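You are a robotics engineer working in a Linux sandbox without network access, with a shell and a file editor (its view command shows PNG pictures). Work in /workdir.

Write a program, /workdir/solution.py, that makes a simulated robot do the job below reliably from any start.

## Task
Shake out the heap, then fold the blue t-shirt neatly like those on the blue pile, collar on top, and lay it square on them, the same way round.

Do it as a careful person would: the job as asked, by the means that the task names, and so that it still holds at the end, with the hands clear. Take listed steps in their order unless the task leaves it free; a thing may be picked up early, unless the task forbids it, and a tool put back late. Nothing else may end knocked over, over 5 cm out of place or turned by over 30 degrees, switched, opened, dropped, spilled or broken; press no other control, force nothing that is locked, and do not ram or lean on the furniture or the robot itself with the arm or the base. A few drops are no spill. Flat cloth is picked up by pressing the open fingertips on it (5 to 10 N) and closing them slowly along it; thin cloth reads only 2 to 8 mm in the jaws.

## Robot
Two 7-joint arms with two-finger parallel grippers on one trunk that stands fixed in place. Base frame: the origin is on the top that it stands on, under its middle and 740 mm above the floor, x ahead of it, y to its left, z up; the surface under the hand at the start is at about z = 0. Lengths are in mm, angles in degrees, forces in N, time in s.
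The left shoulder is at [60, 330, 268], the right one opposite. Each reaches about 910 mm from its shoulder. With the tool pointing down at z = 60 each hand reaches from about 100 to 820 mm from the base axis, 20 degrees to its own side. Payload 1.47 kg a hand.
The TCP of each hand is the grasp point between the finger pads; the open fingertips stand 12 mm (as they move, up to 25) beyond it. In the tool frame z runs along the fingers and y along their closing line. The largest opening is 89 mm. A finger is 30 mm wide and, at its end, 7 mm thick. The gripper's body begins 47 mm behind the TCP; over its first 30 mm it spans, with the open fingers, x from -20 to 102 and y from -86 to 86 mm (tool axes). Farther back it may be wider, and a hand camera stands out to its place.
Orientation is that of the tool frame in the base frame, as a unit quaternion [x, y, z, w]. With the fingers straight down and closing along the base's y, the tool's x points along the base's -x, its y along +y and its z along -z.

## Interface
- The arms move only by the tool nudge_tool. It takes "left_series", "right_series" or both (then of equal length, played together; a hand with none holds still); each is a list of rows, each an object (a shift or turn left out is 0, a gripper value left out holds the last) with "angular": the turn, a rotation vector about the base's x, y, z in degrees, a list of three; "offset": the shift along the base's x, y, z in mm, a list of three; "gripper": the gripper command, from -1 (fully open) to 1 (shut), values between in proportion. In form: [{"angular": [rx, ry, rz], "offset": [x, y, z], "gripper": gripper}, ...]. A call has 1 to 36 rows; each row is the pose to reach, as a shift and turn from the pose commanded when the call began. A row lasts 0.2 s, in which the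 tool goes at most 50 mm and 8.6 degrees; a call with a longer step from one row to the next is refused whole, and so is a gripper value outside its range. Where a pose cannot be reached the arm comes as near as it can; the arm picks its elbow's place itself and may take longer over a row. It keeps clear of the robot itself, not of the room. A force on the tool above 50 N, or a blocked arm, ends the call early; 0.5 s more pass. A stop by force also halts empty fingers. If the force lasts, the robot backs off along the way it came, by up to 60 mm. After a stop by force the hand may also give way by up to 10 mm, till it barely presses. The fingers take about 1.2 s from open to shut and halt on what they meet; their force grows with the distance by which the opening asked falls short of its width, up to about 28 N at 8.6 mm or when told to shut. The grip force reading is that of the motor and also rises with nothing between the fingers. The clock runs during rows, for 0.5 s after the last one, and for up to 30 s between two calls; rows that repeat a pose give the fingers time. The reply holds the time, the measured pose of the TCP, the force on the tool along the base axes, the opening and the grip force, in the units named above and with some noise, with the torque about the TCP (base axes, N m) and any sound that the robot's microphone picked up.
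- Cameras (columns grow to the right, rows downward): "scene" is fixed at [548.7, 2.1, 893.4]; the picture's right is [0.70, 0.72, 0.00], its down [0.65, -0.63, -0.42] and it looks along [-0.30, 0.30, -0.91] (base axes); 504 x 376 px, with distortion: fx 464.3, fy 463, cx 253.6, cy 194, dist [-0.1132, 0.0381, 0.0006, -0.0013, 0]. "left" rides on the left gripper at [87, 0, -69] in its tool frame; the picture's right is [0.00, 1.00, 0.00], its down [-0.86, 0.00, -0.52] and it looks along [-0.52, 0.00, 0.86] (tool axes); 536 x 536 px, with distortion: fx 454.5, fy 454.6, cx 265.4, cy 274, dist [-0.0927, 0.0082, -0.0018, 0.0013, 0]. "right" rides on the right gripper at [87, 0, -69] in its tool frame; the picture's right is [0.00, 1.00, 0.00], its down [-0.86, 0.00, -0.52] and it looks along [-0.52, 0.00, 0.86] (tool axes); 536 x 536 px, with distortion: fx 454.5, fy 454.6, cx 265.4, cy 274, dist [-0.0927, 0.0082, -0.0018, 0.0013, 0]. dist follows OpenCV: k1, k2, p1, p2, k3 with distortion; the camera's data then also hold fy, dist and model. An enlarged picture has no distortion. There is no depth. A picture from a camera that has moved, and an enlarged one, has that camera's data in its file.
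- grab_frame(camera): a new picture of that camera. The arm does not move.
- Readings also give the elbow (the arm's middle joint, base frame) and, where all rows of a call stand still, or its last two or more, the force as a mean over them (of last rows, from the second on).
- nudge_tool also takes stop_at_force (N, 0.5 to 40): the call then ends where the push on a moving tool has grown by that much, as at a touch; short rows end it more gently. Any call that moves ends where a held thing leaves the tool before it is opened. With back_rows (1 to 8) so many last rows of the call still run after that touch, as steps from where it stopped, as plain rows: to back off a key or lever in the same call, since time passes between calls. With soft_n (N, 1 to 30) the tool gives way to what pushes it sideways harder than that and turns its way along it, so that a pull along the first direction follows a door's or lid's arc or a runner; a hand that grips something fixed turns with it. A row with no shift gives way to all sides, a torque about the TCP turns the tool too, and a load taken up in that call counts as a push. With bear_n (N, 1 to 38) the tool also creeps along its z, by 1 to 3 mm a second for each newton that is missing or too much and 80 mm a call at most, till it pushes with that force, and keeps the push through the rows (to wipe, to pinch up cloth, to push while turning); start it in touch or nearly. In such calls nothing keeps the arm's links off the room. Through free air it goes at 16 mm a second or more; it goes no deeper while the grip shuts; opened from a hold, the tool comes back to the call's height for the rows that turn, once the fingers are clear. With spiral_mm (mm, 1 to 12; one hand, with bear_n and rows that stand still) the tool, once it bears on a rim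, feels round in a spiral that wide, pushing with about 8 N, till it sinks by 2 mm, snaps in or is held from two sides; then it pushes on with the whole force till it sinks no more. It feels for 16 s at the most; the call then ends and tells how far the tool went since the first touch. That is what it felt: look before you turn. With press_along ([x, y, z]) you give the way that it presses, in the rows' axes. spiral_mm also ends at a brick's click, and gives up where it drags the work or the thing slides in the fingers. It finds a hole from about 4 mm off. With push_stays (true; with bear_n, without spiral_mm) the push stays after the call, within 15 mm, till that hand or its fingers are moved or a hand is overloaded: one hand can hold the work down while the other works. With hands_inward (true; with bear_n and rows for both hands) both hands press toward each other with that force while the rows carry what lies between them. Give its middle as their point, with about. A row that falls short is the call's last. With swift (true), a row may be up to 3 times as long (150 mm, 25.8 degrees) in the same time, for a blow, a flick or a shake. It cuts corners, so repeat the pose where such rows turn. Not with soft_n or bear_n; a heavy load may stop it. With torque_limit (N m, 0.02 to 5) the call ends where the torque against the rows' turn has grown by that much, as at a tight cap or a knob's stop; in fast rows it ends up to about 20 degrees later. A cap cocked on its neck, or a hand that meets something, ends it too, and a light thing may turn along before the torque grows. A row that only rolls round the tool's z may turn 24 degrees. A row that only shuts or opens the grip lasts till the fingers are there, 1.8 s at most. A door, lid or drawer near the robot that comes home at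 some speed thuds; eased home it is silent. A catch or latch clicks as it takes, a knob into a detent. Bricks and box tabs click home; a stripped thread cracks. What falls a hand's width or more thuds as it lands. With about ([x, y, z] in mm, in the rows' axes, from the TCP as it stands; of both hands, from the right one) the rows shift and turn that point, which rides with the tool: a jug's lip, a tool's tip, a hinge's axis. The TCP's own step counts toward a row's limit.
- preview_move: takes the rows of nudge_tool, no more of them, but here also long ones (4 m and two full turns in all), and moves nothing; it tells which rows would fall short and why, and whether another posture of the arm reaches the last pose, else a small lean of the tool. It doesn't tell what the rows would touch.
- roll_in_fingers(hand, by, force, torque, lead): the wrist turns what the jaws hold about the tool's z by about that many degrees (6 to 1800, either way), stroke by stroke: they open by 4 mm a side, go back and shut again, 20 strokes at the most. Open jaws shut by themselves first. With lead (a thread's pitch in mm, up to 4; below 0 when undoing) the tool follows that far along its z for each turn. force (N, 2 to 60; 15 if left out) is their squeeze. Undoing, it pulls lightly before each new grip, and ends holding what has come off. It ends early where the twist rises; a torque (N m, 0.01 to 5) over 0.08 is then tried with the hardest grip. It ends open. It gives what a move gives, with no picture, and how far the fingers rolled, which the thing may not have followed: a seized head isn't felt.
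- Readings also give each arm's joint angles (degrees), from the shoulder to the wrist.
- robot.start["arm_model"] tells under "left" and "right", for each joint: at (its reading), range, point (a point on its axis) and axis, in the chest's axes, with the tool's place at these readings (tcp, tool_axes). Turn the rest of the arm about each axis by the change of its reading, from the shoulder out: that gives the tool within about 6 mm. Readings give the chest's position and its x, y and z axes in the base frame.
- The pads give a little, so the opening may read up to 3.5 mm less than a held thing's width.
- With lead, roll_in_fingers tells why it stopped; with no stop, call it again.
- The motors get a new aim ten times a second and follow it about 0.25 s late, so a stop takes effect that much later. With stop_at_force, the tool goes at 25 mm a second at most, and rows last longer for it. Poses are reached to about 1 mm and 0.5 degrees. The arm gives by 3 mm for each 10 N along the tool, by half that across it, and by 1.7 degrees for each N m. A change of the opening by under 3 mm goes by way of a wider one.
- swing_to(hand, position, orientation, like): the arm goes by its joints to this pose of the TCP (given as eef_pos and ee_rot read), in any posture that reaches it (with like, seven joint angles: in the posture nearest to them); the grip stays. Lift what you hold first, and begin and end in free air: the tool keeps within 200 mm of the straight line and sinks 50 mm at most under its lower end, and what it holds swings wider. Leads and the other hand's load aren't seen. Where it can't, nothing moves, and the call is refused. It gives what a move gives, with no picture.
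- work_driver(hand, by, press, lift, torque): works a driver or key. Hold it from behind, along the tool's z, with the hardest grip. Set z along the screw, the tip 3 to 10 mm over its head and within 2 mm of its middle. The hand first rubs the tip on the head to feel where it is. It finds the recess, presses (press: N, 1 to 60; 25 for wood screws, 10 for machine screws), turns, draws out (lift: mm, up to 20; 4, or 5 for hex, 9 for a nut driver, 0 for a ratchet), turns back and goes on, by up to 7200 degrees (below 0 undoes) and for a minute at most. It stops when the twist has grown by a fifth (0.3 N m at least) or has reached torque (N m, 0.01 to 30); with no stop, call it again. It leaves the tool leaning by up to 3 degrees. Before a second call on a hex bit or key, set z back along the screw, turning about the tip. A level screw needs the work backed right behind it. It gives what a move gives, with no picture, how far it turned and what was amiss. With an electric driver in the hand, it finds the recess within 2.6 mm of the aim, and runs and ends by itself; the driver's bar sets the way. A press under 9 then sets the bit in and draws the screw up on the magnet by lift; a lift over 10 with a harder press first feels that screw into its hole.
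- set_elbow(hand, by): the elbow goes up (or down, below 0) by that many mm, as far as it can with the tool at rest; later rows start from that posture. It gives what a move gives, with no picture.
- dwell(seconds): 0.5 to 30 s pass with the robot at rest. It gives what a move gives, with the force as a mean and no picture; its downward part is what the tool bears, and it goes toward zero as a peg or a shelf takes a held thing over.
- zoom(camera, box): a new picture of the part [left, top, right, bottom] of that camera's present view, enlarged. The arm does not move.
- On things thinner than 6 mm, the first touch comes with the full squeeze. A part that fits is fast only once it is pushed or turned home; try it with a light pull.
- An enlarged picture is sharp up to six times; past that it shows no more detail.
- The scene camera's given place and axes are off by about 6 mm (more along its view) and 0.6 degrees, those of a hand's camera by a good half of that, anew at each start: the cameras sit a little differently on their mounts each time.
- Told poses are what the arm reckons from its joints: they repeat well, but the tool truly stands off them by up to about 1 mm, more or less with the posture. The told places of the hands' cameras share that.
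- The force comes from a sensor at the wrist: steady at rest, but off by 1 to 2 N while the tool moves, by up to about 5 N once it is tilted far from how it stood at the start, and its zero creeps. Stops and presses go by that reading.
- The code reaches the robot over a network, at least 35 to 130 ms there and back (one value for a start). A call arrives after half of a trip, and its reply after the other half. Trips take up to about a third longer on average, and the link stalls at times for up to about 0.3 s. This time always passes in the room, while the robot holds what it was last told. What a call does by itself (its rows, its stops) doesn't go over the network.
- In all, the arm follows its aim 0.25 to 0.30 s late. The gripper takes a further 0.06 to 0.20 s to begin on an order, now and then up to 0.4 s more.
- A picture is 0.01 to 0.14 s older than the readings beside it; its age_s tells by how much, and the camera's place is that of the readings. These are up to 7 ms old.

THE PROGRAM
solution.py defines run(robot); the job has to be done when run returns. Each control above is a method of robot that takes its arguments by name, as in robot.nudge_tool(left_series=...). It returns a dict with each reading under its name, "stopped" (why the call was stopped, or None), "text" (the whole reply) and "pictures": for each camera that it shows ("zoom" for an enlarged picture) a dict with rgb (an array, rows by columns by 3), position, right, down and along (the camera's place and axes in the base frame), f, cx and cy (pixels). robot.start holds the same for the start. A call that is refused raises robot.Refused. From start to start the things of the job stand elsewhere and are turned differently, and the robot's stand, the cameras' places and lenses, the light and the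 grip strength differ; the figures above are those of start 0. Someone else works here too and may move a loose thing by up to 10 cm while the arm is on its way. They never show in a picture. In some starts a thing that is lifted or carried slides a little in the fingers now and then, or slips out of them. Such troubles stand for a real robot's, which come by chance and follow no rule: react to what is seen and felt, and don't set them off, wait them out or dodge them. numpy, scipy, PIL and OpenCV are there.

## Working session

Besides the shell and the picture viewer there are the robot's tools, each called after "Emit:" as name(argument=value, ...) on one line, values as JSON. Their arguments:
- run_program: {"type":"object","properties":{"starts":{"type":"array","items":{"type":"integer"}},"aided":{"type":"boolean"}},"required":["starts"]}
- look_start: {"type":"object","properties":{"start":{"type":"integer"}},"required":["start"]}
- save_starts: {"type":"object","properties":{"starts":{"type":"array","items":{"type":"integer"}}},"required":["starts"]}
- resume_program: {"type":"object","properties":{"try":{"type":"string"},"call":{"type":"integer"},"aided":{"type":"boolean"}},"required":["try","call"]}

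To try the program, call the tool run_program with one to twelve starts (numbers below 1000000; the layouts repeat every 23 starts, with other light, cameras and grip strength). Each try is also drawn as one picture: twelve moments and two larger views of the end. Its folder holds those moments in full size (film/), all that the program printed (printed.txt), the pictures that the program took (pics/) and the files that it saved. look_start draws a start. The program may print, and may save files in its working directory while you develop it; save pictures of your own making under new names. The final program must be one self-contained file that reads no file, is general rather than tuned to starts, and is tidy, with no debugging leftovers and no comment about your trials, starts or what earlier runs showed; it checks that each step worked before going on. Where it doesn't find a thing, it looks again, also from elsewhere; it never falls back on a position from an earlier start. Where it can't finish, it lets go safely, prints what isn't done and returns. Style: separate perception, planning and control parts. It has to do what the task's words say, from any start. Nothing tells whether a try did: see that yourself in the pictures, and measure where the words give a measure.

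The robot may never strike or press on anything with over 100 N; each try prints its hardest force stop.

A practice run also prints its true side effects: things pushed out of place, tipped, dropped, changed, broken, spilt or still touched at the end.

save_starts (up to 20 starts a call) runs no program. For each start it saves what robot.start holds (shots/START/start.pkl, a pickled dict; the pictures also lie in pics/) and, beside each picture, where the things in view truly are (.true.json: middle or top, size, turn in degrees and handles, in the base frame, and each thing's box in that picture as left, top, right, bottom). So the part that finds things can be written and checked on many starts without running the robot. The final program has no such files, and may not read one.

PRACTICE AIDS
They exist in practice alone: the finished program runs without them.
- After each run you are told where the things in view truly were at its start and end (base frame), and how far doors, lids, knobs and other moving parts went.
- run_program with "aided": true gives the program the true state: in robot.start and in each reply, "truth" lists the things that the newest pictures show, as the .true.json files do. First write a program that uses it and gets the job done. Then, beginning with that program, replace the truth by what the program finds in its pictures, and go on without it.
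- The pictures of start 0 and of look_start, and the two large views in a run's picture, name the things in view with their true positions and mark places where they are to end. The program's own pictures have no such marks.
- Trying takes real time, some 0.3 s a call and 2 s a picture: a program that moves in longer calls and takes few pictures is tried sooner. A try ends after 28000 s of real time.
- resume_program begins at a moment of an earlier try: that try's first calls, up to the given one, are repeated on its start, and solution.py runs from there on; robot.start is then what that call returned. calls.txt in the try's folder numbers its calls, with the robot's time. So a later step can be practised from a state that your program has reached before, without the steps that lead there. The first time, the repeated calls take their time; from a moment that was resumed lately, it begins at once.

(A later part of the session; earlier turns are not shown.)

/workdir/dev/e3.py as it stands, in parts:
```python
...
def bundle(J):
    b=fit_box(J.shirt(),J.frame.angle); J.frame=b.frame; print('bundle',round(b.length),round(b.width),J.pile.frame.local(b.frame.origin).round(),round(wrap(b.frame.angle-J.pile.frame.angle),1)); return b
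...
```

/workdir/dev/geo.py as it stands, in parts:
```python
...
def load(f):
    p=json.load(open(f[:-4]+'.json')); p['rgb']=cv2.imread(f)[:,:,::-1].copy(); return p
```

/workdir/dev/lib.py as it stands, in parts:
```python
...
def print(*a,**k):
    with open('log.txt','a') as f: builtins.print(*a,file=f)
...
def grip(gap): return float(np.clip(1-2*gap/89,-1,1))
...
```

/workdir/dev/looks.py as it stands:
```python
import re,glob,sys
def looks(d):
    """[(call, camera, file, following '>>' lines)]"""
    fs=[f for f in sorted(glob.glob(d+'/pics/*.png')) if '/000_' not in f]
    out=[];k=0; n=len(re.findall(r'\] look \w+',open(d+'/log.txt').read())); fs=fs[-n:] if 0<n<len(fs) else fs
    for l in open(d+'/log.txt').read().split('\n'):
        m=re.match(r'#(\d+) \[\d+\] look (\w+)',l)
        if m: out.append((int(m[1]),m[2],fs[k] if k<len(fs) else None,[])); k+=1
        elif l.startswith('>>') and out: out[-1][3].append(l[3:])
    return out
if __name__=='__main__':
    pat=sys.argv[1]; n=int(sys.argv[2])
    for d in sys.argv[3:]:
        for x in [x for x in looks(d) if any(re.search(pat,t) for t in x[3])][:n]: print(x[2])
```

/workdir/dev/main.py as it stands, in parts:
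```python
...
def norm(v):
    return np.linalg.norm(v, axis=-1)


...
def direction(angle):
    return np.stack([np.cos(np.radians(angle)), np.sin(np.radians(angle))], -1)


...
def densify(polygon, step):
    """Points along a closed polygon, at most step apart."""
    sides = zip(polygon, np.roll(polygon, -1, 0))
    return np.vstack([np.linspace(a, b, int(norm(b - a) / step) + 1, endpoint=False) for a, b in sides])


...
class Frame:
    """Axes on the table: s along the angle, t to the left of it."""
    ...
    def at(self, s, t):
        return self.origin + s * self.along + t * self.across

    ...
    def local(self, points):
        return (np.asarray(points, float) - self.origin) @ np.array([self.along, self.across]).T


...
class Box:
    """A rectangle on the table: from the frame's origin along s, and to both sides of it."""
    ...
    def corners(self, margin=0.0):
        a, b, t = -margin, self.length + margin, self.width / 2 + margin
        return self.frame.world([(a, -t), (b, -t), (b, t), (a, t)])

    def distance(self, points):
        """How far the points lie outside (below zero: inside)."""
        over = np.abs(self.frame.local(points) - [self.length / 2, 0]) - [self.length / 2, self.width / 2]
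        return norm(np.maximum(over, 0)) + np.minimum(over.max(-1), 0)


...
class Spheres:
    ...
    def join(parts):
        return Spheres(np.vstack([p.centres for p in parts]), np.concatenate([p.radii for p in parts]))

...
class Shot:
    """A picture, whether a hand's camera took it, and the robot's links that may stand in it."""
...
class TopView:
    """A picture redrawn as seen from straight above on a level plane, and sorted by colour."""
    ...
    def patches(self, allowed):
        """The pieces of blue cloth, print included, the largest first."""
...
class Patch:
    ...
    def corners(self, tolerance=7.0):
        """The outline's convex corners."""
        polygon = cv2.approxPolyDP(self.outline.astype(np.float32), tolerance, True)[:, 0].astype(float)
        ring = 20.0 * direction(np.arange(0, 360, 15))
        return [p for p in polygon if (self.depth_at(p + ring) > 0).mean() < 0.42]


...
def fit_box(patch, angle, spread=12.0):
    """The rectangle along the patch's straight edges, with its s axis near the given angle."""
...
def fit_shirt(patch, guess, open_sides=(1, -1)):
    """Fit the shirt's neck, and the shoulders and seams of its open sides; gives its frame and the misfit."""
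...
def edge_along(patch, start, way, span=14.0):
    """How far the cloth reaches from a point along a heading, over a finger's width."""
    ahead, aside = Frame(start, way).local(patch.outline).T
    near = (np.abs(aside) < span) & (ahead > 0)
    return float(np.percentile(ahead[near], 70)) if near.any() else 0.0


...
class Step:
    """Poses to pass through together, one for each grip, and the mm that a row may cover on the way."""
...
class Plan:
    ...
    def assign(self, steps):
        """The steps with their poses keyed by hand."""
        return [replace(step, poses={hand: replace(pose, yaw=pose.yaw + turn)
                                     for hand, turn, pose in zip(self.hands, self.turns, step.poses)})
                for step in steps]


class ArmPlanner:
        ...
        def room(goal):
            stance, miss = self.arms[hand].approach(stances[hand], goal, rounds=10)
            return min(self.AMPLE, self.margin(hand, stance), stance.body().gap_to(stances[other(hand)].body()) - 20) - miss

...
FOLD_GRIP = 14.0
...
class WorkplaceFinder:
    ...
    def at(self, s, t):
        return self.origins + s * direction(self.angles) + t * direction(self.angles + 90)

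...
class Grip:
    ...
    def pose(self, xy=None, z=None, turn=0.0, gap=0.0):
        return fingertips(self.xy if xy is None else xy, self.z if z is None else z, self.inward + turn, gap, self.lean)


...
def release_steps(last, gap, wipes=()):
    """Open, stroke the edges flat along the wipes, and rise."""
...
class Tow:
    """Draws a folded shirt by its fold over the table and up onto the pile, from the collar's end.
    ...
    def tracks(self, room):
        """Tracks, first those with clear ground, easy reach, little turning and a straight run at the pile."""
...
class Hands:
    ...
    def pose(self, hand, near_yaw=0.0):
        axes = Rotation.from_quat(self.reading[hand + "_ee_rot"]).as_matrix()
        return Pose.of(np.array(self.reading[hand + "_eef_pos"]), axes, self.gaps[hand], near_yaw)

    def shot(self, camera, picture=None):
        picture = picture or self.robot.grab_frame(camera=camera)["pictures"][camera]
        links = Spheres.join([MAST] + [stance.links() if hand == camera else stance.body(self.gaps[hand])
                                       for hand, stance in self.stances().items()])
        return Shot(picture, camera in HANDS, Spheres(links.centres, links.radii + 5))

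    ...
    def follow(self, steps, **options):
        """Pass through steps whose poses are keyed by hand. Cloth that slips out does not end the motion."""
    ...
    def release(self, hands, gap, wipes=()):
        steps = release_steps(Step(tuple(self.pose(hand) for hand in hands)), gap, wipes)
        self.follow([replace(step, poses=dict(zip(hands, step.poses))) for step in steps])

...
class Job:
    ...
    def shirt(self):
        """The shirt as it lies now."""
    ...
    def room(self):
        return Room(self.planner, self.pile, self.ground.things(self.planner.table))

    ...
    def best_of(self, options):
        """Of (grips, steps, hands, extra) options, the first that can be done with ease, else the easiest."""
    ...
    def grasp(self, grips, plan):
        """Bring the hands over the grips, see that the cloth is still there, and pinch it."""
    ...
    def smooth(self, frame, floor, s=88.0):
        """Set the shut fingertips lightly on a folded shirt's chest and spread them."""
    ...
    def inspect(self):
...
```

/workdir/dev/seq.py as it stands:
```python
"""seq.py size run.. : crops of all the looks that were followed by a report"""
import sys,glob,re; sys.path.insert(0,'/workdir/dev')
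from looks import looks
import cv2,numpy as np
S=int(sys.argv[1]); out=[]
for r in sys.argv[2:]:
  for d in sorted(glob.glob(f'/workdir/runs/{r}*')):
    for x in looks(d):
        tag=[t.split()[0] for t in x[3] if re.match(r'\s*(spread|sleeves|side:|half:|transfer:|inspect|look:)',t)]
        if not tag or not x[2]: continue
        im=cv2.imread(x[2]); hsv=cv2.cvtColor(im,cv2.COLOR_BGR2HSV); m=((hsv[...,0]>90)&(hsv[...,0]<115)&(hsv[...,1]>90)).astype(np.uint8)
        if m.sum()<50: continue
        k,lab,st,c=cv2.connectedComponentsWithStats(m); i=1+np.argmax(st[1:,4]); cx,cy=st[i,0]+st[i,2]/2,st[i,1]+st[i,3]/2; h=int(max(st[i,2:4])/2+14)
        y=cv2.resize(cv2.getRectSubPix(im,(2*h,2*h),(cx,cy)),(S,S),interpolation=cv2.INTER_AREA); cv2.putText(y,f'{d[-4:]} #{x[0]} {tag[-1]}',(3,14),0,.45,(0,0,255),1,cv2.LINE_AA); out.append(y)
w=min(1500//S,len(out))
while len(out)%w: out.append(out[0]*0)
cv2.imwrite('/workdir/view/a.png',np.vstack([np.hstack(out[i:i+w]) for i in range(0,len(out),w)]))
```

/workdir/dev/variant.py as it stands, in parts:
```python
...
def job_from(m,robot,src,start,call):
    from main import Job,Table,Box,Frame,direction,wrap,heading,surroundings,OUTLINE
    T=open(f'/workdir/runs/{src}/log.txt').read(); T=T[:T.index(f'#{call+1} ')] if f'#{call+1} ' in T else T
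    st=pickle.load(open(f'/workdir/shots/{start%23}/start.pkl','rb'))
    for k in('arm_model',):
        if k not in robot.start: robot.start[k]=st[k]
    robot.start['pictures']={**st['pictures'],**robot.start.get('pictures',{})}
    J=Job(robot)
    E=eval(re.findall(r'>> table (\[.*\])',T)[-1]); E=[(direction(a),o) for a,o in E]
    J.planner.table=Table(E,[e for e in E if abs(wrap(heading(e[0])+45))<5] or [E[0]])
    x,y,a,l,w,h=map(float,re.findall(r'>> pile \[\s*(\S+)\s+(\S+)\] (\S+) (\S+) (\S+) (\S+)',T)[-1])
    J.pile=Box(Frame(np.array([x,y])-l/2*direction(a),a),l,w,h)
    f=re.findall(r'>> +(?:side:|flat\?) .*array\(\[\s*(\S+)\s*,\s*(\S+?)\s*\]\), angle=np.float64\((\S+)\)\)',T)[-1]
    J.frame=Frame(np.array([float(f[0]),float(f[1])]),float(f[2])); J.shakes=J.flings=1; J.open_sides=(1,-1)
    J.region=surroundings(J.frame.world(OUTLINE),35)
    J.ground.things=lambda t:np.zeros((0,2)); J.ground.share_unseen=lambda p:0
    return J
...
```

Emit:
run_program(starts=[2415,2416,2417,2419,2420,2421,2423,2424,2426,2427,2430,2435], aided=true)

```text
start 2415: the program ran to its end; ended at 221 s after 116 calls; force stops 0; side effects: none; picture: runs/039_start2415/film.png
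truly, at the start (base frame, mm): blue t-shirt middle [545.0, 201.0, 36.0], its own corners (two of the hem, then the upper outer ends) [[483.0, 250.0, 2.0], [547.0, 214.0, 2.0], [526.0, 99.0, 1.0], [553.0, 300.0, 1.0]], the middle of its top edge [603.0, 140.0, 5.0], 19% lying open; folded blue t-shirt middle [307.0, 450.0, 31.0], turned -130.0 degrees; folded blue t-shirt middle [320.0, 446.0, 10.0], turned -133.0 degrees
truly, at the end (base frame, mm): blue t-shirt middle [294.0, 467.0, 55.0], its own corners (two of the hem, then the upper outer ends) [[357.0, 443.0, 48.0], [335.0, 406.0, 51.0], [293.0, 422.0, 72.0], [323.0, 476.0, 72.0]], the middle of its top edge [379.0, 383.0, 43.0], 27% lying open; folded blue t-shirt middle [300.0, 455.0, 31.0], turned -130.0 degrees; folded blue t-shirt middle [319.0, 447.0, 10.0], turned -133.0 degrees

start 2416: the program ran to its end; ended at 214 s after 114 calls; force stops 0; side effects: none; picture: runs/039_start2416/film.png
truly, at the start (base frame, mm): blue t-shirt middle [487.0, 148.0, 36.0], its own corners (two of the hem, then the upper outer ends) [[427.0, 199.0, 2.0], [489.0, 161.0, 2.0], [464.0, 47.0, 1.0], [498.0, 247.0, 1.0]], the middle of its top edge [542.0, 86.0, 5.0], 19% lying open; folded blue t-shirt middle [359.0, 472.0, 31.0], turned -127.0 degrees; folded blue t-shirt middle [374.0, 471.0, 10.0], turned -130.0 degrees
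truly, at the end (base frame, mm): blue t-shirt middle [345.0, 484.0, 56.0], its own corners (two of the hem, then the upper outer ends) [[410.0, 430.0, 47.0], [397.0, 419.0, 49.0], [348.0, 464.0, 69.0], [383.0, 565.0, 46.0]], the middle of its top edge [432.0, 402.0, 43.0], 27% lying open; folded blue t-shirt middle [359.0, 472.0, 31.0], turned -127.0 degrees; folded blue t-shirt middle [374.0, 471.0, 10.0], turned -130.0 degrees

start 2417: the program ran to its end; ended at 209 s after 115 calls; force stops 0; side effects: none; picture: runs/039_start2417/film.png
truly, at the start (base frame, mm): blue t-shirt middle [531.0, 228.0, 36.0], its own corners (two of the hem, then the upper outer ends) [[475.0, 283.0, 2.0], [534.0, 240.0, 2.0], [501.0, 129.0, 1.0], [550.0, 325.0, 1.0]], the middle of its top edge [582.0, 161.0, 5.0], 19% lying open; folded blue t-shirt middle [404.0, 491.0, 31.0], turned -135.0 degrees; folded blue t-shirt middle [413.0, 486.0, 10.0], turned -137.0 degrees
truly, at the end (base frame, mm): blue t-shirt middle [398.0, 506.0, 57.0], its own corners (two of the hem, then the upper outer ends) [[438.0, 458.0, 53.0], [436.0, 444.0, 60.0], [373.0, 455.0, 70.0], [454.0, 539.0, 54.0]], the middle of its top edge [483.0, 427.0, 43.0], 25% lying open; folded blue t-shirt middle [402.0, 493.0, 31.0], turned -135.0 degrees; folded blue t-shirt middle [413.0, 486.0, 10.0], turned -137.0 degrees

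start 2419: the program ran to its end; ended at 239 s after 126 calls; force stops 0; side effects: none; picture: runs/039_start2419/film.png
truly, at the start (base frame, mm): blue t-shirt middle [592.0, 284.0, 36.0], its own corners (two of the hem, then the upper outer ends) [[526.0, 328.0, 2.0], [592.0, 297.0, 2.0], [580.0, 181.0, 1.0], [592.0, 384.0, 1.0]], the middle of its top edge [654.0, 229.0, 5.0], 20% lying open; folded blue t-shirt middle [416.0, 526.0, 31.0], turned -128.0 degrees; folded blue t-shirt middle [431.0, 524.0, 10.0], turned -131.0 degrees
truly, at the end (base frame, mm): blue t-shirt middle [413.0, 527.0, 56.0], its own corners (two of the hem, then the upper outer ends) [[474.0, 471.0, 55.0], [472.0, 459.0, 49.0], [407.0, 525.0, 58.0], [439.0, 594.0, 53.0]], the middle of its top edge [493.0, 442.0, 46.0], 26% lying open; folded blue t-shirt middle [414.0, 527.0, 31.0], turned -128.0 degrees; folded blue t-shirt middle [431.0, 525.0, 10.0], turned -131.0 degrees

start 2420: the program ran to its end; ended at 249 s after 130 calls; force stops 0; side effects: none; picture: runs/039_start2420/film.png
truly, at the start (base frame, mm): blue t-shirt middle [413.0, 454.0, 36.0], its own corners (two of the hem, then the upper outer ends) [[335.0, 468.0, 2.0], [408.0, 466.0, 2.0], [443.0, 355.0, 1.0], [373.0, 545.0, 1.0]], the middle of its top edge [492.0, 428.0, 5.0], 20% lying open; folded blue t-shirt middle [114.0, 545.0, 31.0], turned -79.0 degrees; folded blue t-shirt middle [125.0, 557.0, 10.0], turned -81.0 degrees
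truly, at the end (base frame, mm): blue t-shirt middle [107.0, 539.0, 56.0], its own corners (two of the hem, then the upper outer ends) [[171.0, 554.0, 53.0], [177.0, 535.0, 55.0], [143.0, 497.0, 72.0], [114.0, 569.0, 72.0]], the middle of its top edge [226.0, 552.0, 43.0], 27% lying open; folded blue t-shirt middle [113.0, 545.0, 31.0], turned -79.0 degrees; folded blue t-shirt middle [125.0, 557.0, 10.0], turned -81.0 degrees

start 2421: the program ran to its end; ended at 224 s after 118 calls; force stops 0; side effects: none; picture: runs/039_start2421/film.png
truly, at the start (base frame, mm): blue t-shirt middle [457.0, 147.0, 36.0], its own corners (two of the hem, then the upper outer ends) [[404.0, 206.0, 2.0], [461.0, 160.0, 2.0], [421.0, 50.0, 1.0], [482.0, 244.0, 1.0]], the middle of its top edge [503.0, 78.0, 5.0], 19% lying open; folded blue t-shirt middle [359.0, 484.0, 31.0], turned -138.0 degrees; folded blue t-shirt middle [367.0, 478.0, 10.0], turned -140.0 degrees
truly, at the end (base frame, mm): blue t-shirt middle [348.0, 486.0, 56.0], its own corners (two of the hem, then the upper outer ends) [[426.0, 415.0, 51.0], [386.0, 405.0, 49.0], [321.0, 448.0, 70.0], [383.0, 461.0, 51.0]], the middle of its top edge [412.0, 400.0, 50.0], 25% lying open; folded blue t-shirt middle [359.0, 484.0, 31.0], turned -138.0 degrees; folded blue t-shirt middle [367.0, 478.0, 10.0], turned -140.0 degrees

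start 2423: the program ran to its end; ended at 214 s after 117 calls; force stops 0; side effects: none; picture: runs/039_start2423/film.png
truly, at the start (base frame, mm): blue t-shirt middle [472.0, 147.0, 36.0], its own corners (two of the hem, then the upper outer ends) [[415.0, 202.0, 2.0], [475.0, 160.0, 2.0], [444.0, 47.0, 1.0], [489.0, 245.0, 1.0]], the middle of its top edge [524.0, 82.0, 5.0], 20% lying open; folded blue t-shirt middle [289.0, 431.0, 31.0], turned -135.0 degrees; folded blue t-shirt middle [298.0, 426.0, 10.0], turned -137.0 degrees
truly, at the end (base frame, mm): blue t-shirt middle [290.0, 440.0, 57.0], its own corners (two of the hem, then the upper outer ends) [[327.0, 401.0, 59.0], [338.0, 399.0, 48.0], [271.0, 391.0, 65.0], [347.0, 492.0, 52.0]], the middle of its top edge [361.0, 367.0, 43.0], 23% lying open; folded blue t-shirt middle [282.0, 437.0, 31.0], turned -134.0 degrees; folded blue t-shirt middle [297.0, 428.0, 10.0], turned -137.0 degrees

start 2424: the program ran to its end; ended at 237 s after 126 calls; force stops 0; side effects: none; picture: runs/039_start2424/film.png
truly, at the start (base frame, mm): blue t-shirt middle [601.0, 273.0, 36.0], its own corners (two of the hem, then the upper outer ends) [[550.0, 333.0, 2.0], [605.0, 286.0, 2.0], [562.0, 177.0, 1.0], [628.0, 369.0, 1.0]], the middle of its top edge [646.0, 203.0, 5.0], 19% lying open; folded blue t-shirt middle [369.0, 480.0, 31.0], turned -142.0 degrees; folded blue t-shirt middle [373.0, 470.0, 10.0], turned -145.0 degrees
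truly, at the end (base frame, mm): blue t-shirt middle [362.0, 490.0, 56.0], its own corners (two of the hem, then the upper outer ends) [[418.0, 432.0, 54.0], [389.0, 426.0, 49.0], [354.0, 430.0, 58.0], [414.0, 500.0, 76.0]], the middle of its top edge [434.0, 404.0, 43.0], 25% lying open; folded blue t-shirt middle [369.0, 481.0, 31.0], turned -142.0 degrees; folded blue t-shirt middle [373.0, 470.0, 10.0], turned -145.0 degrees

start 2426: the program ran to its end; ended at 239 s after 128 calls; force stops 0; side effects: none; picture: runs/039_start2426/film.png
truly, at the start (base frame, mm): blue t-shirt middle [589.0, 242.0, 36.0], its own corners (two of the hem, then the upper outer ends) [[522.0, 285.0, 2.0], [589.0, 255.0, 2.0], [580.0, 139.0, 1.0], [587.0, 342.0, 1.0]], the middle of its top edge [652.0, 187.0, 5.0], 19% lying open; folded blue t-shirt middle [414.0, 518.0, 31.0], turned -127.0 degrees; folded blue t-shirt middle [430.0, 518.0, 10.0], turned -129.0 degrees
truly, at the end (base frame, mm): blue t-shirt middle [400.0, 532.0, 56.0], its own corners (two of the hem, then the upper outer ends) [[438.0, 496.0, 53.0], [443.0, 484.0, 51.0], [394.0, 501.0, 71.0], [489.0, 549.0, 48.0]], the middle of its top edge [495.0, 449.0, 43.0], 27% lying open; folded blue t-shirt middle [411.0, 521.0, 31.0], turned -126.0 degrees; folded blue t-shirt middle [429.0, 518.0, 10.0], turned -129.0 degrees

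start 2427: the program ran to its end; ended at 225 s after 117 calls; force stops 0; side effects: none; picture: runs/039_start2427/film.png
truly, at the start (base frame, mm): blue t-shirt middle [491.0, 157.0, 36.0], its own corners (two of the hem, then the upper outer ends) [[427.0, 202.0, 2.0], [492.0, 170.0, 2.0], [478.0, 54.0, 1.0], [494.0, 257.0, 1.0]], the middle of its top edge [552.0, 100.0, 5.0], 20% lying open; folded blue t-shirt middle [294.0, 425.0, 31.0], turned -135.0 degrees; folded blue t-shirt middle [303.0, 420.0, 10.0], turned -137.0 degrees
truly, at the end (base frame, mm): blue t-shirt middle [282.0, 434.0, 56.0], its own corners (two of the hem, then the upper outer ends) [[351.0, 391.0, 45.0], [328.0, 382.0, 54.0], [244.0, 356.0, 52.0], [332.0, 445.0, 72.0]], the middle of its top edge [353.0, 350.0, 43.0], 24% lying open; folded blue t-shirt middle [286.0, 433.0, 31.0], turned -135.0 degrees; folded blue t-shirt middle [302.0, 422.0, 10.0], turned -137.0 degrees

start 2430: the program ran to its end; ended at 221 s after 117 calls; force stops 0; side effects: none; picture: runs/039_start2430/film.png
truly, at the start (base frame, mm): blue t-shirt middle [519.0, 161.0, 36.0], its own corners (two of the hem, then the upper outer ends) [[486.0, 233.0, 2.0], [526.0, 172.0, 2.0], [455.0, 79.0, 1.0], [571.0, 246.0, 1.0]], the middle of its top edge [543.0, 81.0, 5.0], 19% lying open; folded blue t-shirt middle [315.0, 431.0, 31.0], turned -139.0 degrees; folded blue t-shirt middle [321.0, 423.0, 10.0], turned -142.0 degrees
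truly, at the end (base frame, mm): blue t-shirt middle [311.0, 429.0, 56.0], its own corners (two of the hem, then the upper outer ends) [[362.0, 375.0, 58.0], [360.0, 363.0, 57.0], [305.0, 374.0, 52.0], [315.0, 400.0, 71.0]], the middle of its top edge [374.0, 335.0, 42.0], 25% lying open; folded blue t-shirt middle [311.0, 437.0, 31.0], turned -140.0 degrees; folded blue t-shirt middle [321.0, 424.0, 10.0], turned -142.0 degrees

start 2435: the program ran to its end; ended at 229 s after 120 calls; force stops 0; side effects: none; picture: runs/039_start2435/film.png
truly, at the start (base frame, mm): blue t-shirt middle [497.0, 143.0, 36.0], its own corners (two of the hem, then the upper outer ends) [[451.0, 208.0, 2.0], [502.0, 156.0, 2.0], [450.0, 51.0, 1.0], [532.0, 237.0, 1.0]], the middle of its top edge [535.0, 69.0, 5.0], 19% lying open; folded blue t-shirt middle [309.0, 423.0, 31.0], turned -144.0 degrees; folded blue t-shirt middle [313.0, 414.0, 10.0], turned -146.0 degrees
truly, at the end (base frame, mm): blue t-shirt middle [303.0, 434.0, 55.0], its own corners (two of the hem, then the upper outer ends) [[363.0, 360.0, 53.0], [340.0, 349.0, 52.0], [298.0, 381.0, 51.0], [301.0, 448.0, 56.0]], the middle of its top edge [370.0, 335.0, 43.0], 27% lying open; folded blue t-shirt middle [309.0, 423.0, 31.0], turned -144.0 degrees; folded blue t-shirt middle [313.0, 414.0, 10.0], turned -146.0 degrees
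```

```bash
cd /workdir/dev; python3 rep.py 039 260 half:,transfer:,inspect
```

```text
2415 L0 S28 | S101 | S147 | flat 432 1.7 [0.97 1.07] | sleeves [[108.0, 224.0], [104.0, -225.0]] | sleeves [] | strip 439 181 174/172/181/183/173 | bundle 241 179 out 7 emblem [120. 1.] 6604 | inspect: box 230 180 -0.5 s 2.0 18.0 t -7.0 -3.0 emblem [129.  -2.] 5967 | top ['80.0'] t ['221.2'] PILE MOVED
2416 L1 S29 | S99 | S145 | flat 438 1.6 [0.47 1.16] | sleeves [[86.0, 194.0], [113.0, -230.0]] | sleeves [] | strip 444 182 186/182/183/178/166 | bundle 227 200 out 3 emblem [126. -3.] 7180 | inspect: box 220 190 -3.0 s 3.0 13.0 t -9.0 13.0 emblem [139.   2.] 5641 | top ['83.0'] t ['213.5'] 
2417 L2 S28 | S99 | S148 | flat 438 2.3 [1.03 1.13] | sleeves [[112.0, 222.0], [113.0, -228.0]] | sleeves [] | strip 439 171 174/169/172/167/155 | bundle 240 171 out 3 emblem [123. -7.] 7444 | inspect: box 227 172 0.0 s -3.0 9.0 t -1.0 -3.0 emblem [121.  -9.] 6671 | top ['82.0'] t ['208.7'] 
2419 L4 S27 | S48 | S100 | S139 | flat 427 3.3 [0.33 0.95] | sleeves [[87.0, 183.0], [108.0, -222.0]] | sleeves [] | strip 435 174 178/173/175/172/165 | bundle 204 191 out 2 emblem [105. -1.] 7256 | inspect: box 221 183 0.0 s -6.0 -2.0 t -3.0 9.0 emblem [126.  11.] 5744 | top ['88.0'] t ['238.6'] 
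2420 L5 S28 | S46 | S104 | S139 | flat 426 4.5 [0.48 0.88] | sleeves [[112.0, 197.0], [111.0, -217.0]] | sleeves [] | strip 438 187 183/183/189/186/171 | bundle 223 194 out 6 emblem [118. 0.] 6840 | inspect: box 220 185 0.0 s -5.0 -0.0 t -2.0 10.0 emblem [128.   3.] 5962 | top ['83.0'] t ['248.9'] 
2421 L6 S28 | S94 | S143 | flat 432 4.0 [1. 1.02] | sleeves [[109.0, 226.0], [114.0, -224.0]] | sleeves [] | strip 438 171 171/168/171/171/163 | bundle 212 187 out 1 emblem [121. 0.] 7216 | inspect: box 214 182 -6.5 s -2.0 5.0 t 3.0 13.0 emblem [139.  10.] 5148 | top ['81.0'] t ['224.3'] 
2423 L8 S28 | S95 | S145 | flat 417 1.9 [1.15 1.13] | sleeves [[108.0, 229.0], [115.0, -226.0]] | sleeves [] | strip 419 167 168/166/166/164/147 | bundle 228 164 out 6 emblem [121. -4.] 7144 | inspect: box 221 171 0.5 s -4.0 5.0 t -8.0 -3.0 emblem [124.  -4.] 7200 | top ['84.0'] t ['214.3'] PILE MOVED
2424 L9 S28 | S48 | S92 | S141 | flat 432 3.7 [1.03 0.66] | sleeves [[110.0, 224.0], [123.0, -209.0]] | sleeves [] | strip 433 178 173/175/179/178/160 | [1] | bundle 230 195 out 2 emblem [126. -4.] 7124 | inspect: box 219 182 0.5 s 1.0 6.0 t -5.0 4.0 emblem [133.  -0.] 5188 | top ['86.0'] t ['237.1'] 
2426 L11 S28 | S46 | S101 | S144 | flat 434 1.9 [0.36 1.09] | sleeves [[89.0, 186.0], [111.0, -227.0]] | sleeves [] | strip 439 177 182/174/175/171/163 | bundle 240 181 out 5 emblem [118. -7.] 6428 | inspect: box 234 176 -2.0 s -5.0 17.0 t -6.0 2.0 emblem [123.  -1.] 5746 | top ['78.0'] t ['239.4'] 
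2427 L12 S28 | S98 | S145 | flat 429 1.7 [1.1 0.55] | sleeves [[107.0, 228.0], [113.0, -192.0]] | sleeves [] | strip 438 165 166/164/162/163/156 | [-3] | [4] | bundle 231 169 out 6 emblem [117. 2.] 6992 | inspect: box 222 171 0.5 s 1.0 11.0 t 2.0 0.0 emblem [128.   5.] 6764 | top ['82.0'] t ['225.2'] PILE MOVED
2430 L15 S27 | S95 | S140 | flat 433 3.3 [0.59 0.92] | sleeves [[117.0, 209.0], [116.0, -220.0]] | sleeves [] | strip 436 167 164/165/164/167/158 | bundle 212 168 out 5 emblem [105. -1.] 6784 | inspect: box 230 175 -1.5 s -10.0 4.0 t 3.0 3.0 emblem [119.   6.] 6311 | top ['82.0'] t ['221.2'] 
2435 L20 S28 | p1.6/2.9 | S93 | [4] | S140 | flat 427 1.6 [0.29 0.57] | sleeves [[112.0, -189.0]] | sleeves [] | strip 437 186 194/189/185/180/171 | bundle 227 195 out 7 emblem [127. -8.] 7036 | inspect: box 220 185 -2.5 s -2.0 4.0 t -10.0 20.0 emblem [134.  -3.] 5805 | top ['81.0'] t ['229.3'] 
```

View /workdir/view/a.png

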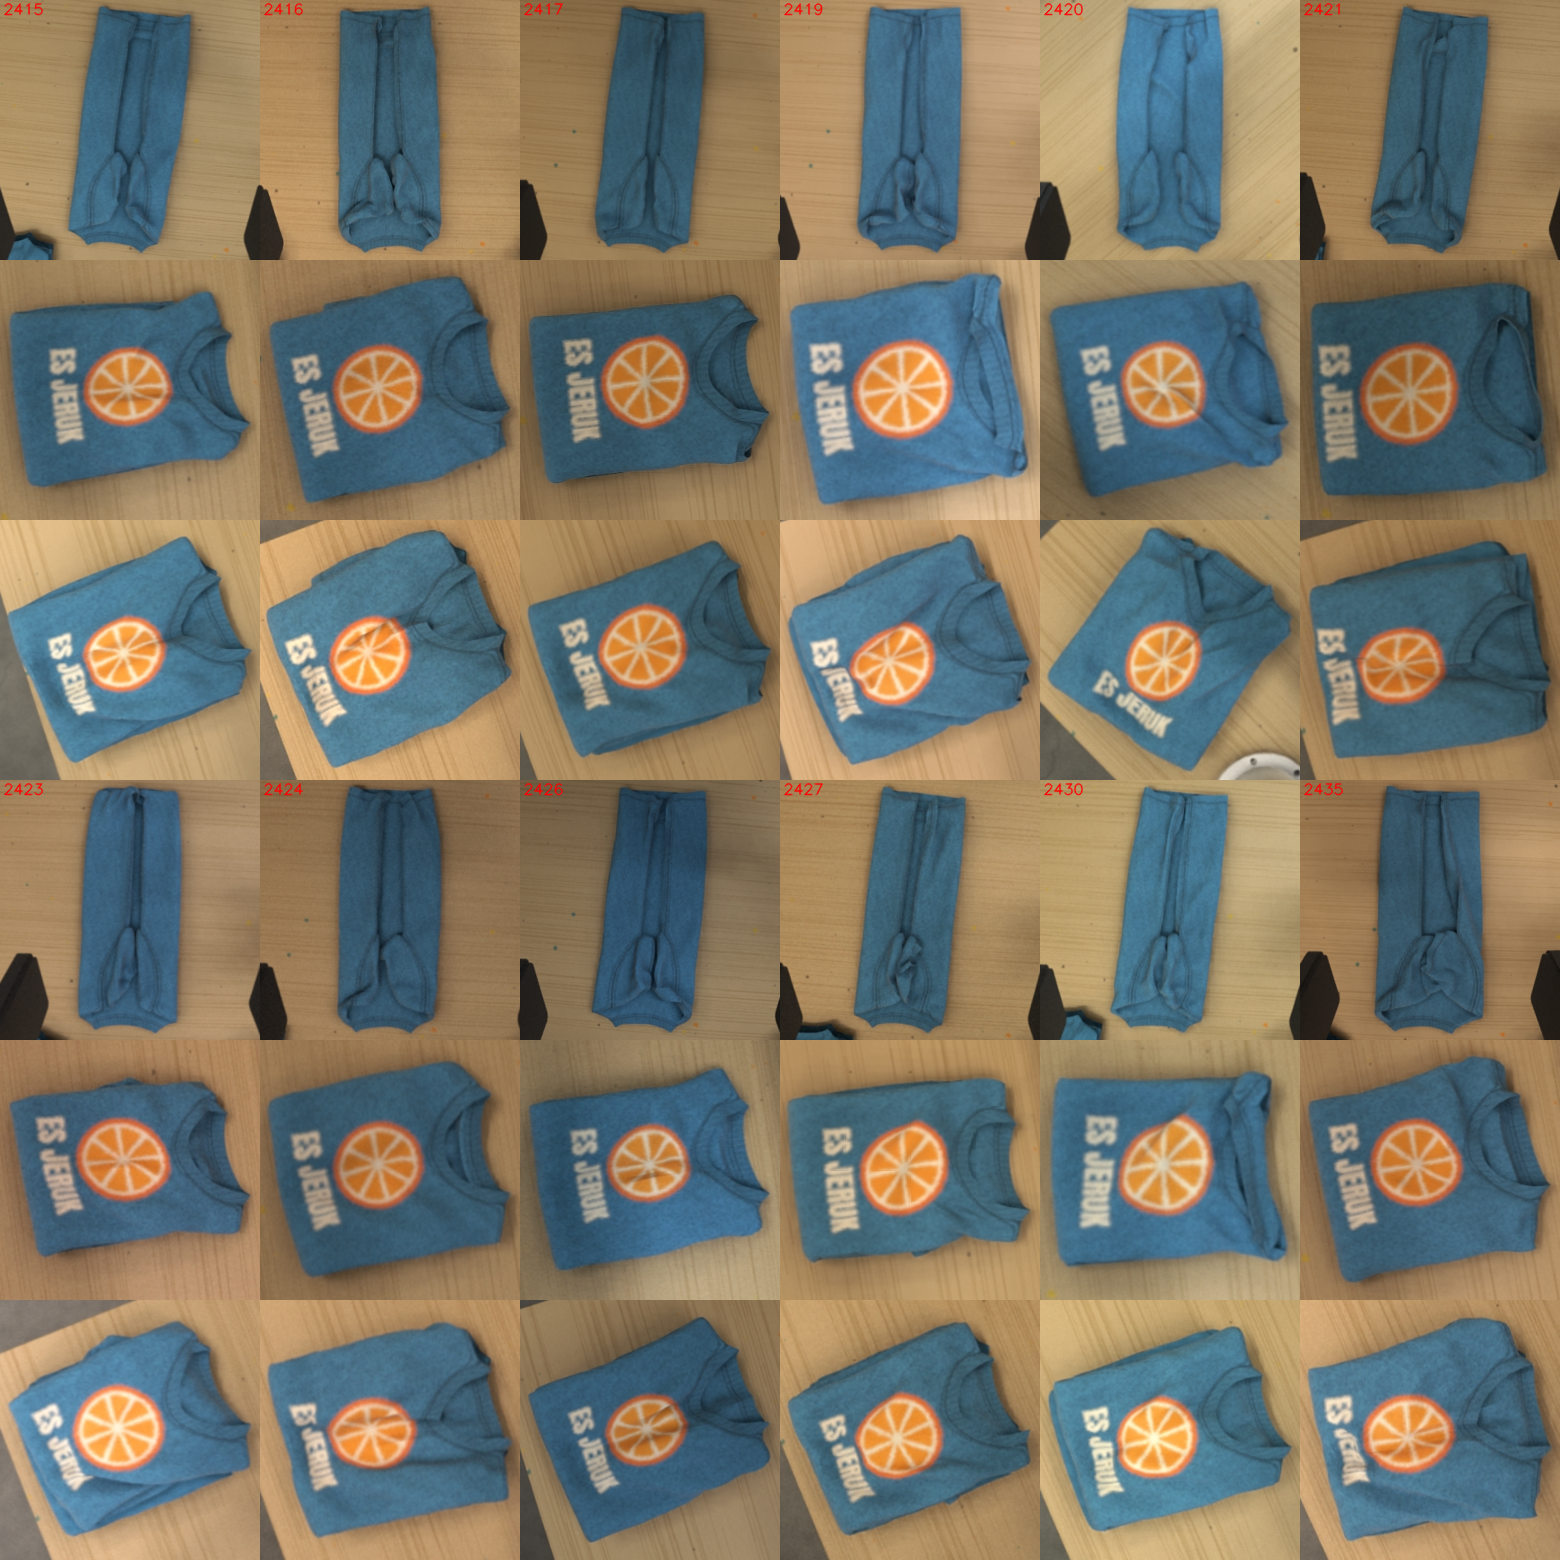

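```bash
cd /workdir/dev; grep 'transfer:' -B2 ../runs/039_start2424/log.txt | cut -c1-120;  grep 'transfer:' -B2 ../runs/039_start2421/log.txt | cut -c1-120; cat > resume.py <<'EOF'
from main import *
import main
SRC='039_start2424'; CALL=113
def go(J):
    H=J.hands; P=J.pile
    J.frame=Frame(J.frame.at(450,0),J.frame.angle+180); J.region=densify(Box(J.frame,220,180).corners(50),50)
    patch=J.shirt(); bundle=fit_box(patch,J.frame.angle); main.print('transfer:',bundle)
    tow=Tow(bundle,P); tow.HEIGHT=22
    def steps_for(track):
        start=bundle.frame.angle
        path=[(f.at(tow.TRAIL,0),f.angle-start) for f in track]; turn=path[-1][1]
        now=P.frame.local(path[-1][0])[0]; end=(P.length+bundle.length)/2-FOLD_GRIP
        path+=[(P.frame.at(s,0),turn) for s in(-30,20,70,120) if s>now+15]+[(P.frame.at(end,0),turn)]
        h=P.height
        z=[np.interp(P.frame.local(xy)[0] if P.distance(xy)<130 else -200,(-110,-30,30,70,200),(22,h+45,h+45,h+25,h+20)) for xy,_ in path]
        return [Step((tow.grip.pose(xy,zz,yaw),),28.0) for (xy,yaw),zz in zip(path,z)]
    grips,plan,steps=J.best_of(([tow.grip],s+release_steps(s[-1],35.0),None,s) for s in map(steps_for,tow.tracks(J.room())))
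    J.grasp(grips,plan)
    k=next(i for i,s in enumerate(steps) if P.distance(s.poses[0].position[:2])<100)
    H.follow(plan.assign(steps[:k])); H.shot('scene'); main.print('look:'); H.shot('left'); main.print('look:')
    H.follow(plan.assign(steps[k:])); H.release(plan.hands,35.0)
    J.inspect()
    for i in range(2):
        J.smooth(P.frame,P.height+6,(100,70)[i]); J.inspect()
EOF
```

```text
#112 [1777] t=208.7 nudge 1  l[336, 463, 375] g88.5 F1 r[446, -44, 376] g88.5 F1 
#113 [1780] look right
>> transfer: bundle 230 195 out 2 emblem [126.  -4.] 7124
#104 [1621] t=193.8 nudge 1  l[320, 469, 375] g88.8 F1 r[431, -38, 376] g88.8 F0 
#105 [1623] look right
>> transfer: bundle 212 187 out 1 emblem [121.   0.] 7216
```

Emit:
resume_program(try="039_start2424", call=113, aided=true)

```text
start 2424: the program ran to its end; ended at 264 s after 34 calls; force stops 0; side effects: none; picture: runs/040_start2424/film.png
truly, at the start (base frame, mm): blue t-shirt middle [601.0, 273.0, 36.0], its own corners (two of the hem, then the upper outer ends) [[550.0, 333.0, 2.0], [605.0, 286.0, 2.0], [562.0, 177.0, 1.0], [628.0, 369.0, 1.0]], the middle of its top edge [646.0, 203.0, 5.0], 19% lying open; folded blue t-shirt middle [369.0, 480.0, 31.0], turned -142.0 degrees; folded blue t-shirt middle [373.0, 470.0, 10.0], turned -145.0 degrees
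truly, at the end (base frame, mm): blue t-shirt middle [362.0, 492.0, 55.0], its own corners (two of the hem, then the upper outer ends) [[422.0, 435.0, 53.0], [389.0, 429.0, 49.0], [346.0, 428.0, 57.0], [421.0, 510.0, 72.0]], the middle of its top edge [427.0, 415.0, 34.0], 26% lying open; folded blue t-shirt middle [341.0, 515.0, 31.0], turned -142.0 degrees; folded blue t-shirt middle [369.0, 476.0, 10.0], turned -145.0 degrees
```

```bash
cd /workdir/dev; grep '>>' ../runs/040_start2424/log.txt | cut -c1-200; python3 seq.py 360 040
```

```text
>> transfer: Box(frame=Frame(origin=array([573.24721372, -97.90958356]), angle=np.float64(137.31138685372866)), length=np.float64(230.8175247691471), width=np.float64(194.968647366187), height=0.0)
>>   plan ('left',) (0,) 89
>> pinch {'left': 4.8}
>> look:
>> look:
>> inspect: box 244 183 -0.5 s 9.0 39.0 t -6.0 4.0 emblem [137.  -1.] 5396
>>   contact 16
>> inspect: box 245 192 0.0 s 6.0 39.0 t -13.0 10.0 emblem [134.  -3.] 5859
>>   contact 13
>> inspect: box 246 193 0.5 s 9.0 39.0 t -14.0 13.0 emblem [132.  -3.] 6068
```

View /workdir/view/a.png

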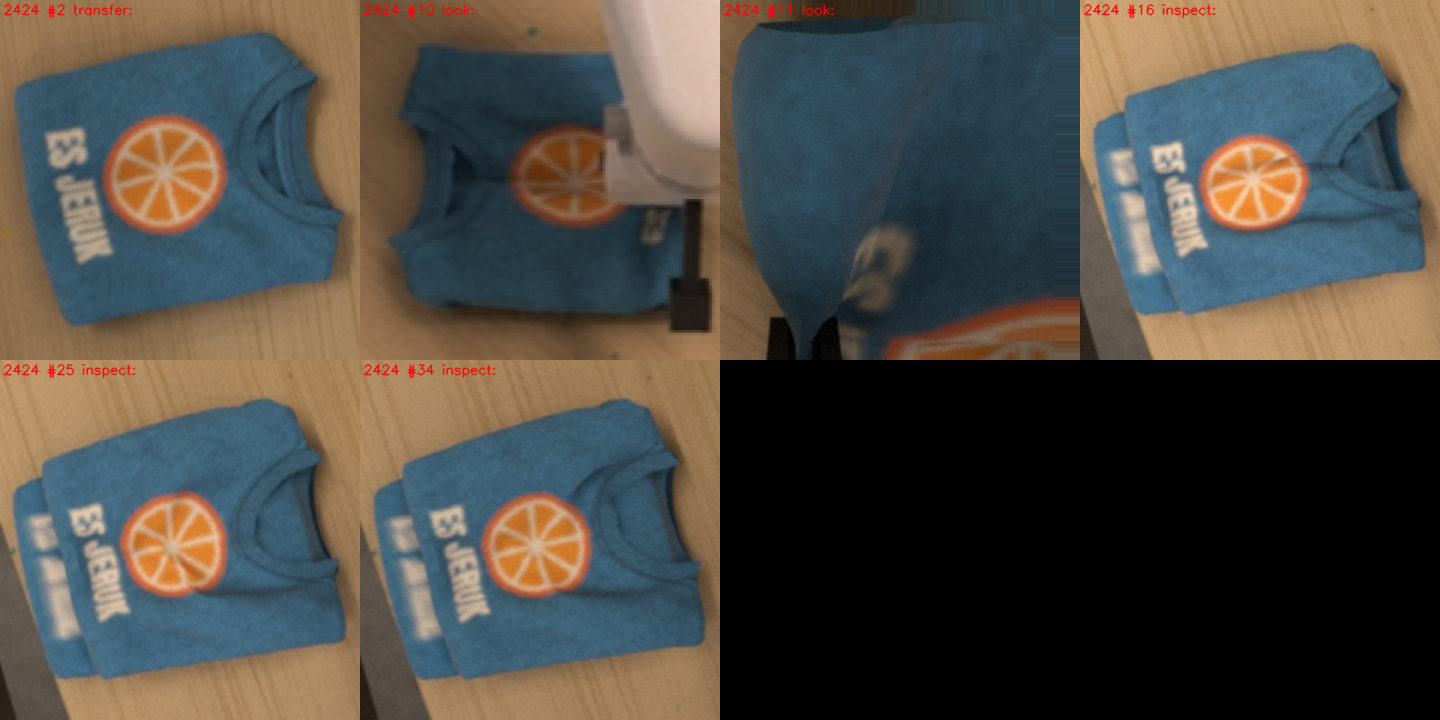

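```bash
cd /workdir/dev; cat > truth.py <<'EOF'
import sys,glob,re,numpy as np
for r in sys.argv[1:]:
  for d in sorted(glob.glob(f'/workdir/runs/{r}*')):
    T=open(d+'/log.txt').read(); out=[]
    P=re.findall(r'   P (.*)',T); 
    if not P: continue
    c,yaw=eval(P[-1]); a=np.radians(yaw-90); A=np.array([[np.cos(a),np.sin(a)],[-np.sin(a),np.cos(a)]])
    Ts=[eval(x) for x in re.findall(r'   T (.*)',T)]
    for t in Ts[-3:]:
        if 'corners' not in t: continue
        q=np.array(t['corners'])[:,:2]; out.append(f"{sorted(np.round([np.linalg.norm(q[0]-q[1]),np.linalg.norm(q[1]-q[2])]).astype(int).tolist())} top {t['top_z']:.0f}")
    t=Ts[-1]; q=(np.array(t['corners'])[:,:2]-c[:2])@A.T
    print(d[-4:],' | '.join(out),'corners',q.round().astype(int).tolist(),'pile moved',np.round(np.linalg.norm(np.array(eval(P[0])[0])-c)))
print(t)
EOF
python3 truth.py 039; grep -h '"folded blue' -A22 ../shots/0/pics/000_scene.true.json | tr -d ' \n' | cut -c1-900
```

```text
2415 [169, 421] top 43 | [184, 216] top 39 | [178, 201] top 80 corners [[112, -95], [110, 83], [-90, 80], [-96, -95]] pile moved 9.0
2416 [135, 443] top 44 | [185, 213] top 40 | [175, 210] top 83 corners [[104, -90], [123, 84], [-87, 82], [-88, -75]] pile moved 0.0
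2417 [149, 417] top 40 | [170, 204] top 42 | [165, 199] top 82 corners [[108, -88], [108, 77], [-91, 79], [-98, -91]] pile moved 3.0
2419 [138, 446] top 43 | [177, 194] top 44 | [164, 203] top 88 corners [[89, -79], [95, 84], [-107, 77], [-105, -77]] pile moved 2.0
2420 [160, 411] top 42 | [176, 197] top 45 | [183, 193] top 83 corners [[102, -90], [99, 93], [-94, 87], [-89, -90]] pile moved 1.0
2421 [157, 442] top 47 | [161, 197] top 46 | [163, 201] top 81 corners [[108, 79], [-92, 94], [-110, -68], [93, -81]] pile moved 0.0
2423 [144, 396] top 42 | [154, 203] top 44 | [149, 183] top 84 corners [[103, -74], [80, 74], [-102, 85], [-93, -87]] pile moved 9.0
2424 [138, 416] top 44 | [181, 192] top 39 | [167, 187] top 86 corners [[98, 88], [-89, 87], [-85, -80], [107, -89]] pile moved 1.0
2426 [153, 444] top 45 | [177, 221] top 42 | [174, 215] top 78 corners [[111, -93], [119, 81], [-96, 82], [-97, -90]] pile moved 4.0
2427 [154, 421] top 42 | [155, 201] top 42 | [153, 201] top 82 corners [[103, -74], [94, 78], [-107, 78], [-103, -81]] pile moved 11.0
2430 [151, 418] top 40 | [158, 194] top 56 | [167, 191] top 82 corners [[88, 84], [-103, 88], [-109, -80], [86, -81]] pile moved 7.0
2435 [177, 408] top 36 | [185, 195] top 40 | [188, 188] top 81 corners [[112, 81], [-75, 105], [-94, -82], [105, -91]] pile moved 0.0
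{'centre': [303.0, 434.0, 55.0], 'corners': [[178.0, 466.0, 53.0], [268.0, 301.0, 64.0], [431.0, 395.0, 51.0], [321.0, 562.0, 51.0]], 'top_z': 81.0, 'own_corners': [[363.0, 360.0, 53.0], [340.0, 349.0, 52.0], [298.0, 381.0, 51.0], [301.0, 448.0, 56.0]], 'lies_open': 0.27, 'neck': [370.0, 335.0, 43.0]}
{"time_s":0.0,"things":[{"name":"bluet-shirt","centre":[545.0,201.0,36.0],"corners":[[504.0,305.0,9.0],[522.0,86.0,5.0],[601.0,122.0,13.0],[560.0,319.0,6.0]],"top_z":125.0,"own_corners":[[483.0,250.0,2.0],[547.0,214.0,2.0],[526.0,99.0,1.0],[553.0,300.0,1.0]],"lies_open":0.19,"neck":[603.0,140.0,5.0],"box":[271,272,374,380]},{"name":"foldedbluet-shirt","centre":[307.0,450.0,31.0],"size":[189.0,229.0,21.0],"yaw":-130.0,"tilt":0,"foot_top_z":[21.0,42.0],"box":[274,117,367,210]},{"name":"foldedbluet-shirt","centre":[320.0,446.0,10.0],"size":[189.0,229.0,21.0],"yaw":-133.0,"tilt":0,"foot_top_z":[-2.0,22.0],"box":[281,130,366,215]}]}
```

```bash
cd /workdir/dev; cat > sides.py <<'EOF'
import sys,glob,re; from main import *; from looks import looks; from geo import load
for d in sorted(glob.glob(f'/workdir/runs/{sys.argv[1]}*')):
    L=looks(d); S=[x for x in L if any('side:' in t or 'half:' in t for t in x[3])][-3:]
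    T=open(d+'/log.txt').read(); x,y,a,l,w,h=map(float,re.findall(r'>> pile \[\s*(\S+)\s+(\S+)\] (\S+) (\S+) (\S+) (\S+)',T)[0]); pile=Box(Frame(np.array([x,y])-l/2*direction(a),a),l,w,h)
    f=re.findall(r'>> +side: .*array\(\[\s*(\S+)\s*,\s*(\S+?)\s*\]\), angle=np.float64\((\S+)\)\)',T)[-2:]
    F=[Frame(np.array([float(q[0]),float(q[1])]),float(q[2])) for q in f]; out=[]
    P=[]
    for x in S:
        v=TopView(Shot(load(x[2]),True),F[0].at(220,0),360,4.0); P.append(v.patches(pile.distance(v.xy)>25)[0])
    F.append(fit_shirt(P[2],F[1],())[0]); b=fit_box(P[2],F[1].angle); F[2]=Frame(F[2].origin,b.frame.angle)
    e=lambda i,s,side:round(edge_along(P[i],F[i].at(s,0),F[i].angle+90*side))
    print(d[-4:],'w',w,'first: before',[e(0,s,1) for s in(110,250,400)],'after',[e(1,s,1) for s in(110,250,400)],'| second: before',[e(1,s,-1) for s in(110,250,400)],'strip +',[e(2,s,1) for s in(110,250,400)],'-',[e(2,s,-1) for s in(110,250,400)], re.findall(r"pinch \{'left': (\S+), 'right': (\S+)\}",T)[-3:-1])
EOF
python3 sides.py 039
```

```text
2415 w 179.0 first: before [173, 161, 156] after [91, 93, 87] | second: before [160, 160, 157] strip + [84, 87, 81] - [88, 97, 91] [('2.9', '3.6'), ('4.0', '2.9')]
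2416 w 176.0 first: before [158, 157, 156] after [94, 92, 87] | second: before [165, 160, 159] strip + [94, 90, 84] - [90, 90, 82] [('3.6', '3.2'), ('3.6', '2.9')]
2417 w 178.0 first: before [160, 161, 163] after [84, 82, 74] | second: before [157, 160, 157] strip + [77, 74, 65] - [93, 95, 89] [('5.2', '2.8'), ('3.6', '2.8')]
2419 w 179.0 first: before [168, 153, 158] after [92, 83, 78] | second: before [162, 159, 158] strip + [84, 81, 79] - [89, 89, 86] [('6.3', '2.4'), ('3.8', '2.8')]
2420 w 180.0 first: before [154, 153, 166] after [95, 95, 82] | second: before [159, 160, 160] strip + [95, 100, 87] - [87, 89, 83] [('3.2', '3.2'), ('4.3', '3.2')]
2421 w 177.0 first: before [172, 155, 151] after [85, 82, 80] | second: before [152, 159, 159] strip + [83, 83, 81] - [87, 89, 82] [('4.0', '3.2'), ('4.0', '3.2')]
2423 w 179.0 first: before [169, 163, 128] after [81, 80, 65] | second: before [154, 159, 158] strip + [82, 81, 69] - [85, 85, 75] [('3.9', '3.9'), ('3.2', '3.7')]
2424 w 178.0 first: before [156, 157, 155] after [83, 81, 72] | second: before [178, 161, 157] strip + [79, 82, 75] - [95, 98, 84] [('4.5', '3.5'), ('2.8', '3.5')]
2426 w 178.0 first: before [166, 158, 157] after [92, 83, 72] | second: before [155, 158, 160] strip + [89, 86, 80] - [88, 89, 82] [('3.6', '3.2'), ('7.1', '2.8')]
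2427 w 180.0 first: before [167, 162, 159] after [89, 87, 84] | second: before [181, 159, 157] strip + [91, 90, 85] - [74, 73, 70] [('4.0', '3.6'), ('6.0', '3.2')]
2430 w 179.0 first: before [164, 158, 154] after [85, 79, 69] | second: before [167, 160, 160] strip + [83, 84, 78] - [82, 83, 80] [('4.8', '3.1'), ('4.0', '2.7')]
2435 w 178.0 first: before [190, 160, 161] after [83, 82, 82] | second: before [160, 159, 157] strip + [82, 81, 76] - [110, 103, 95] [('4.8', '3.2'), ('3.5', '3.5')]
```

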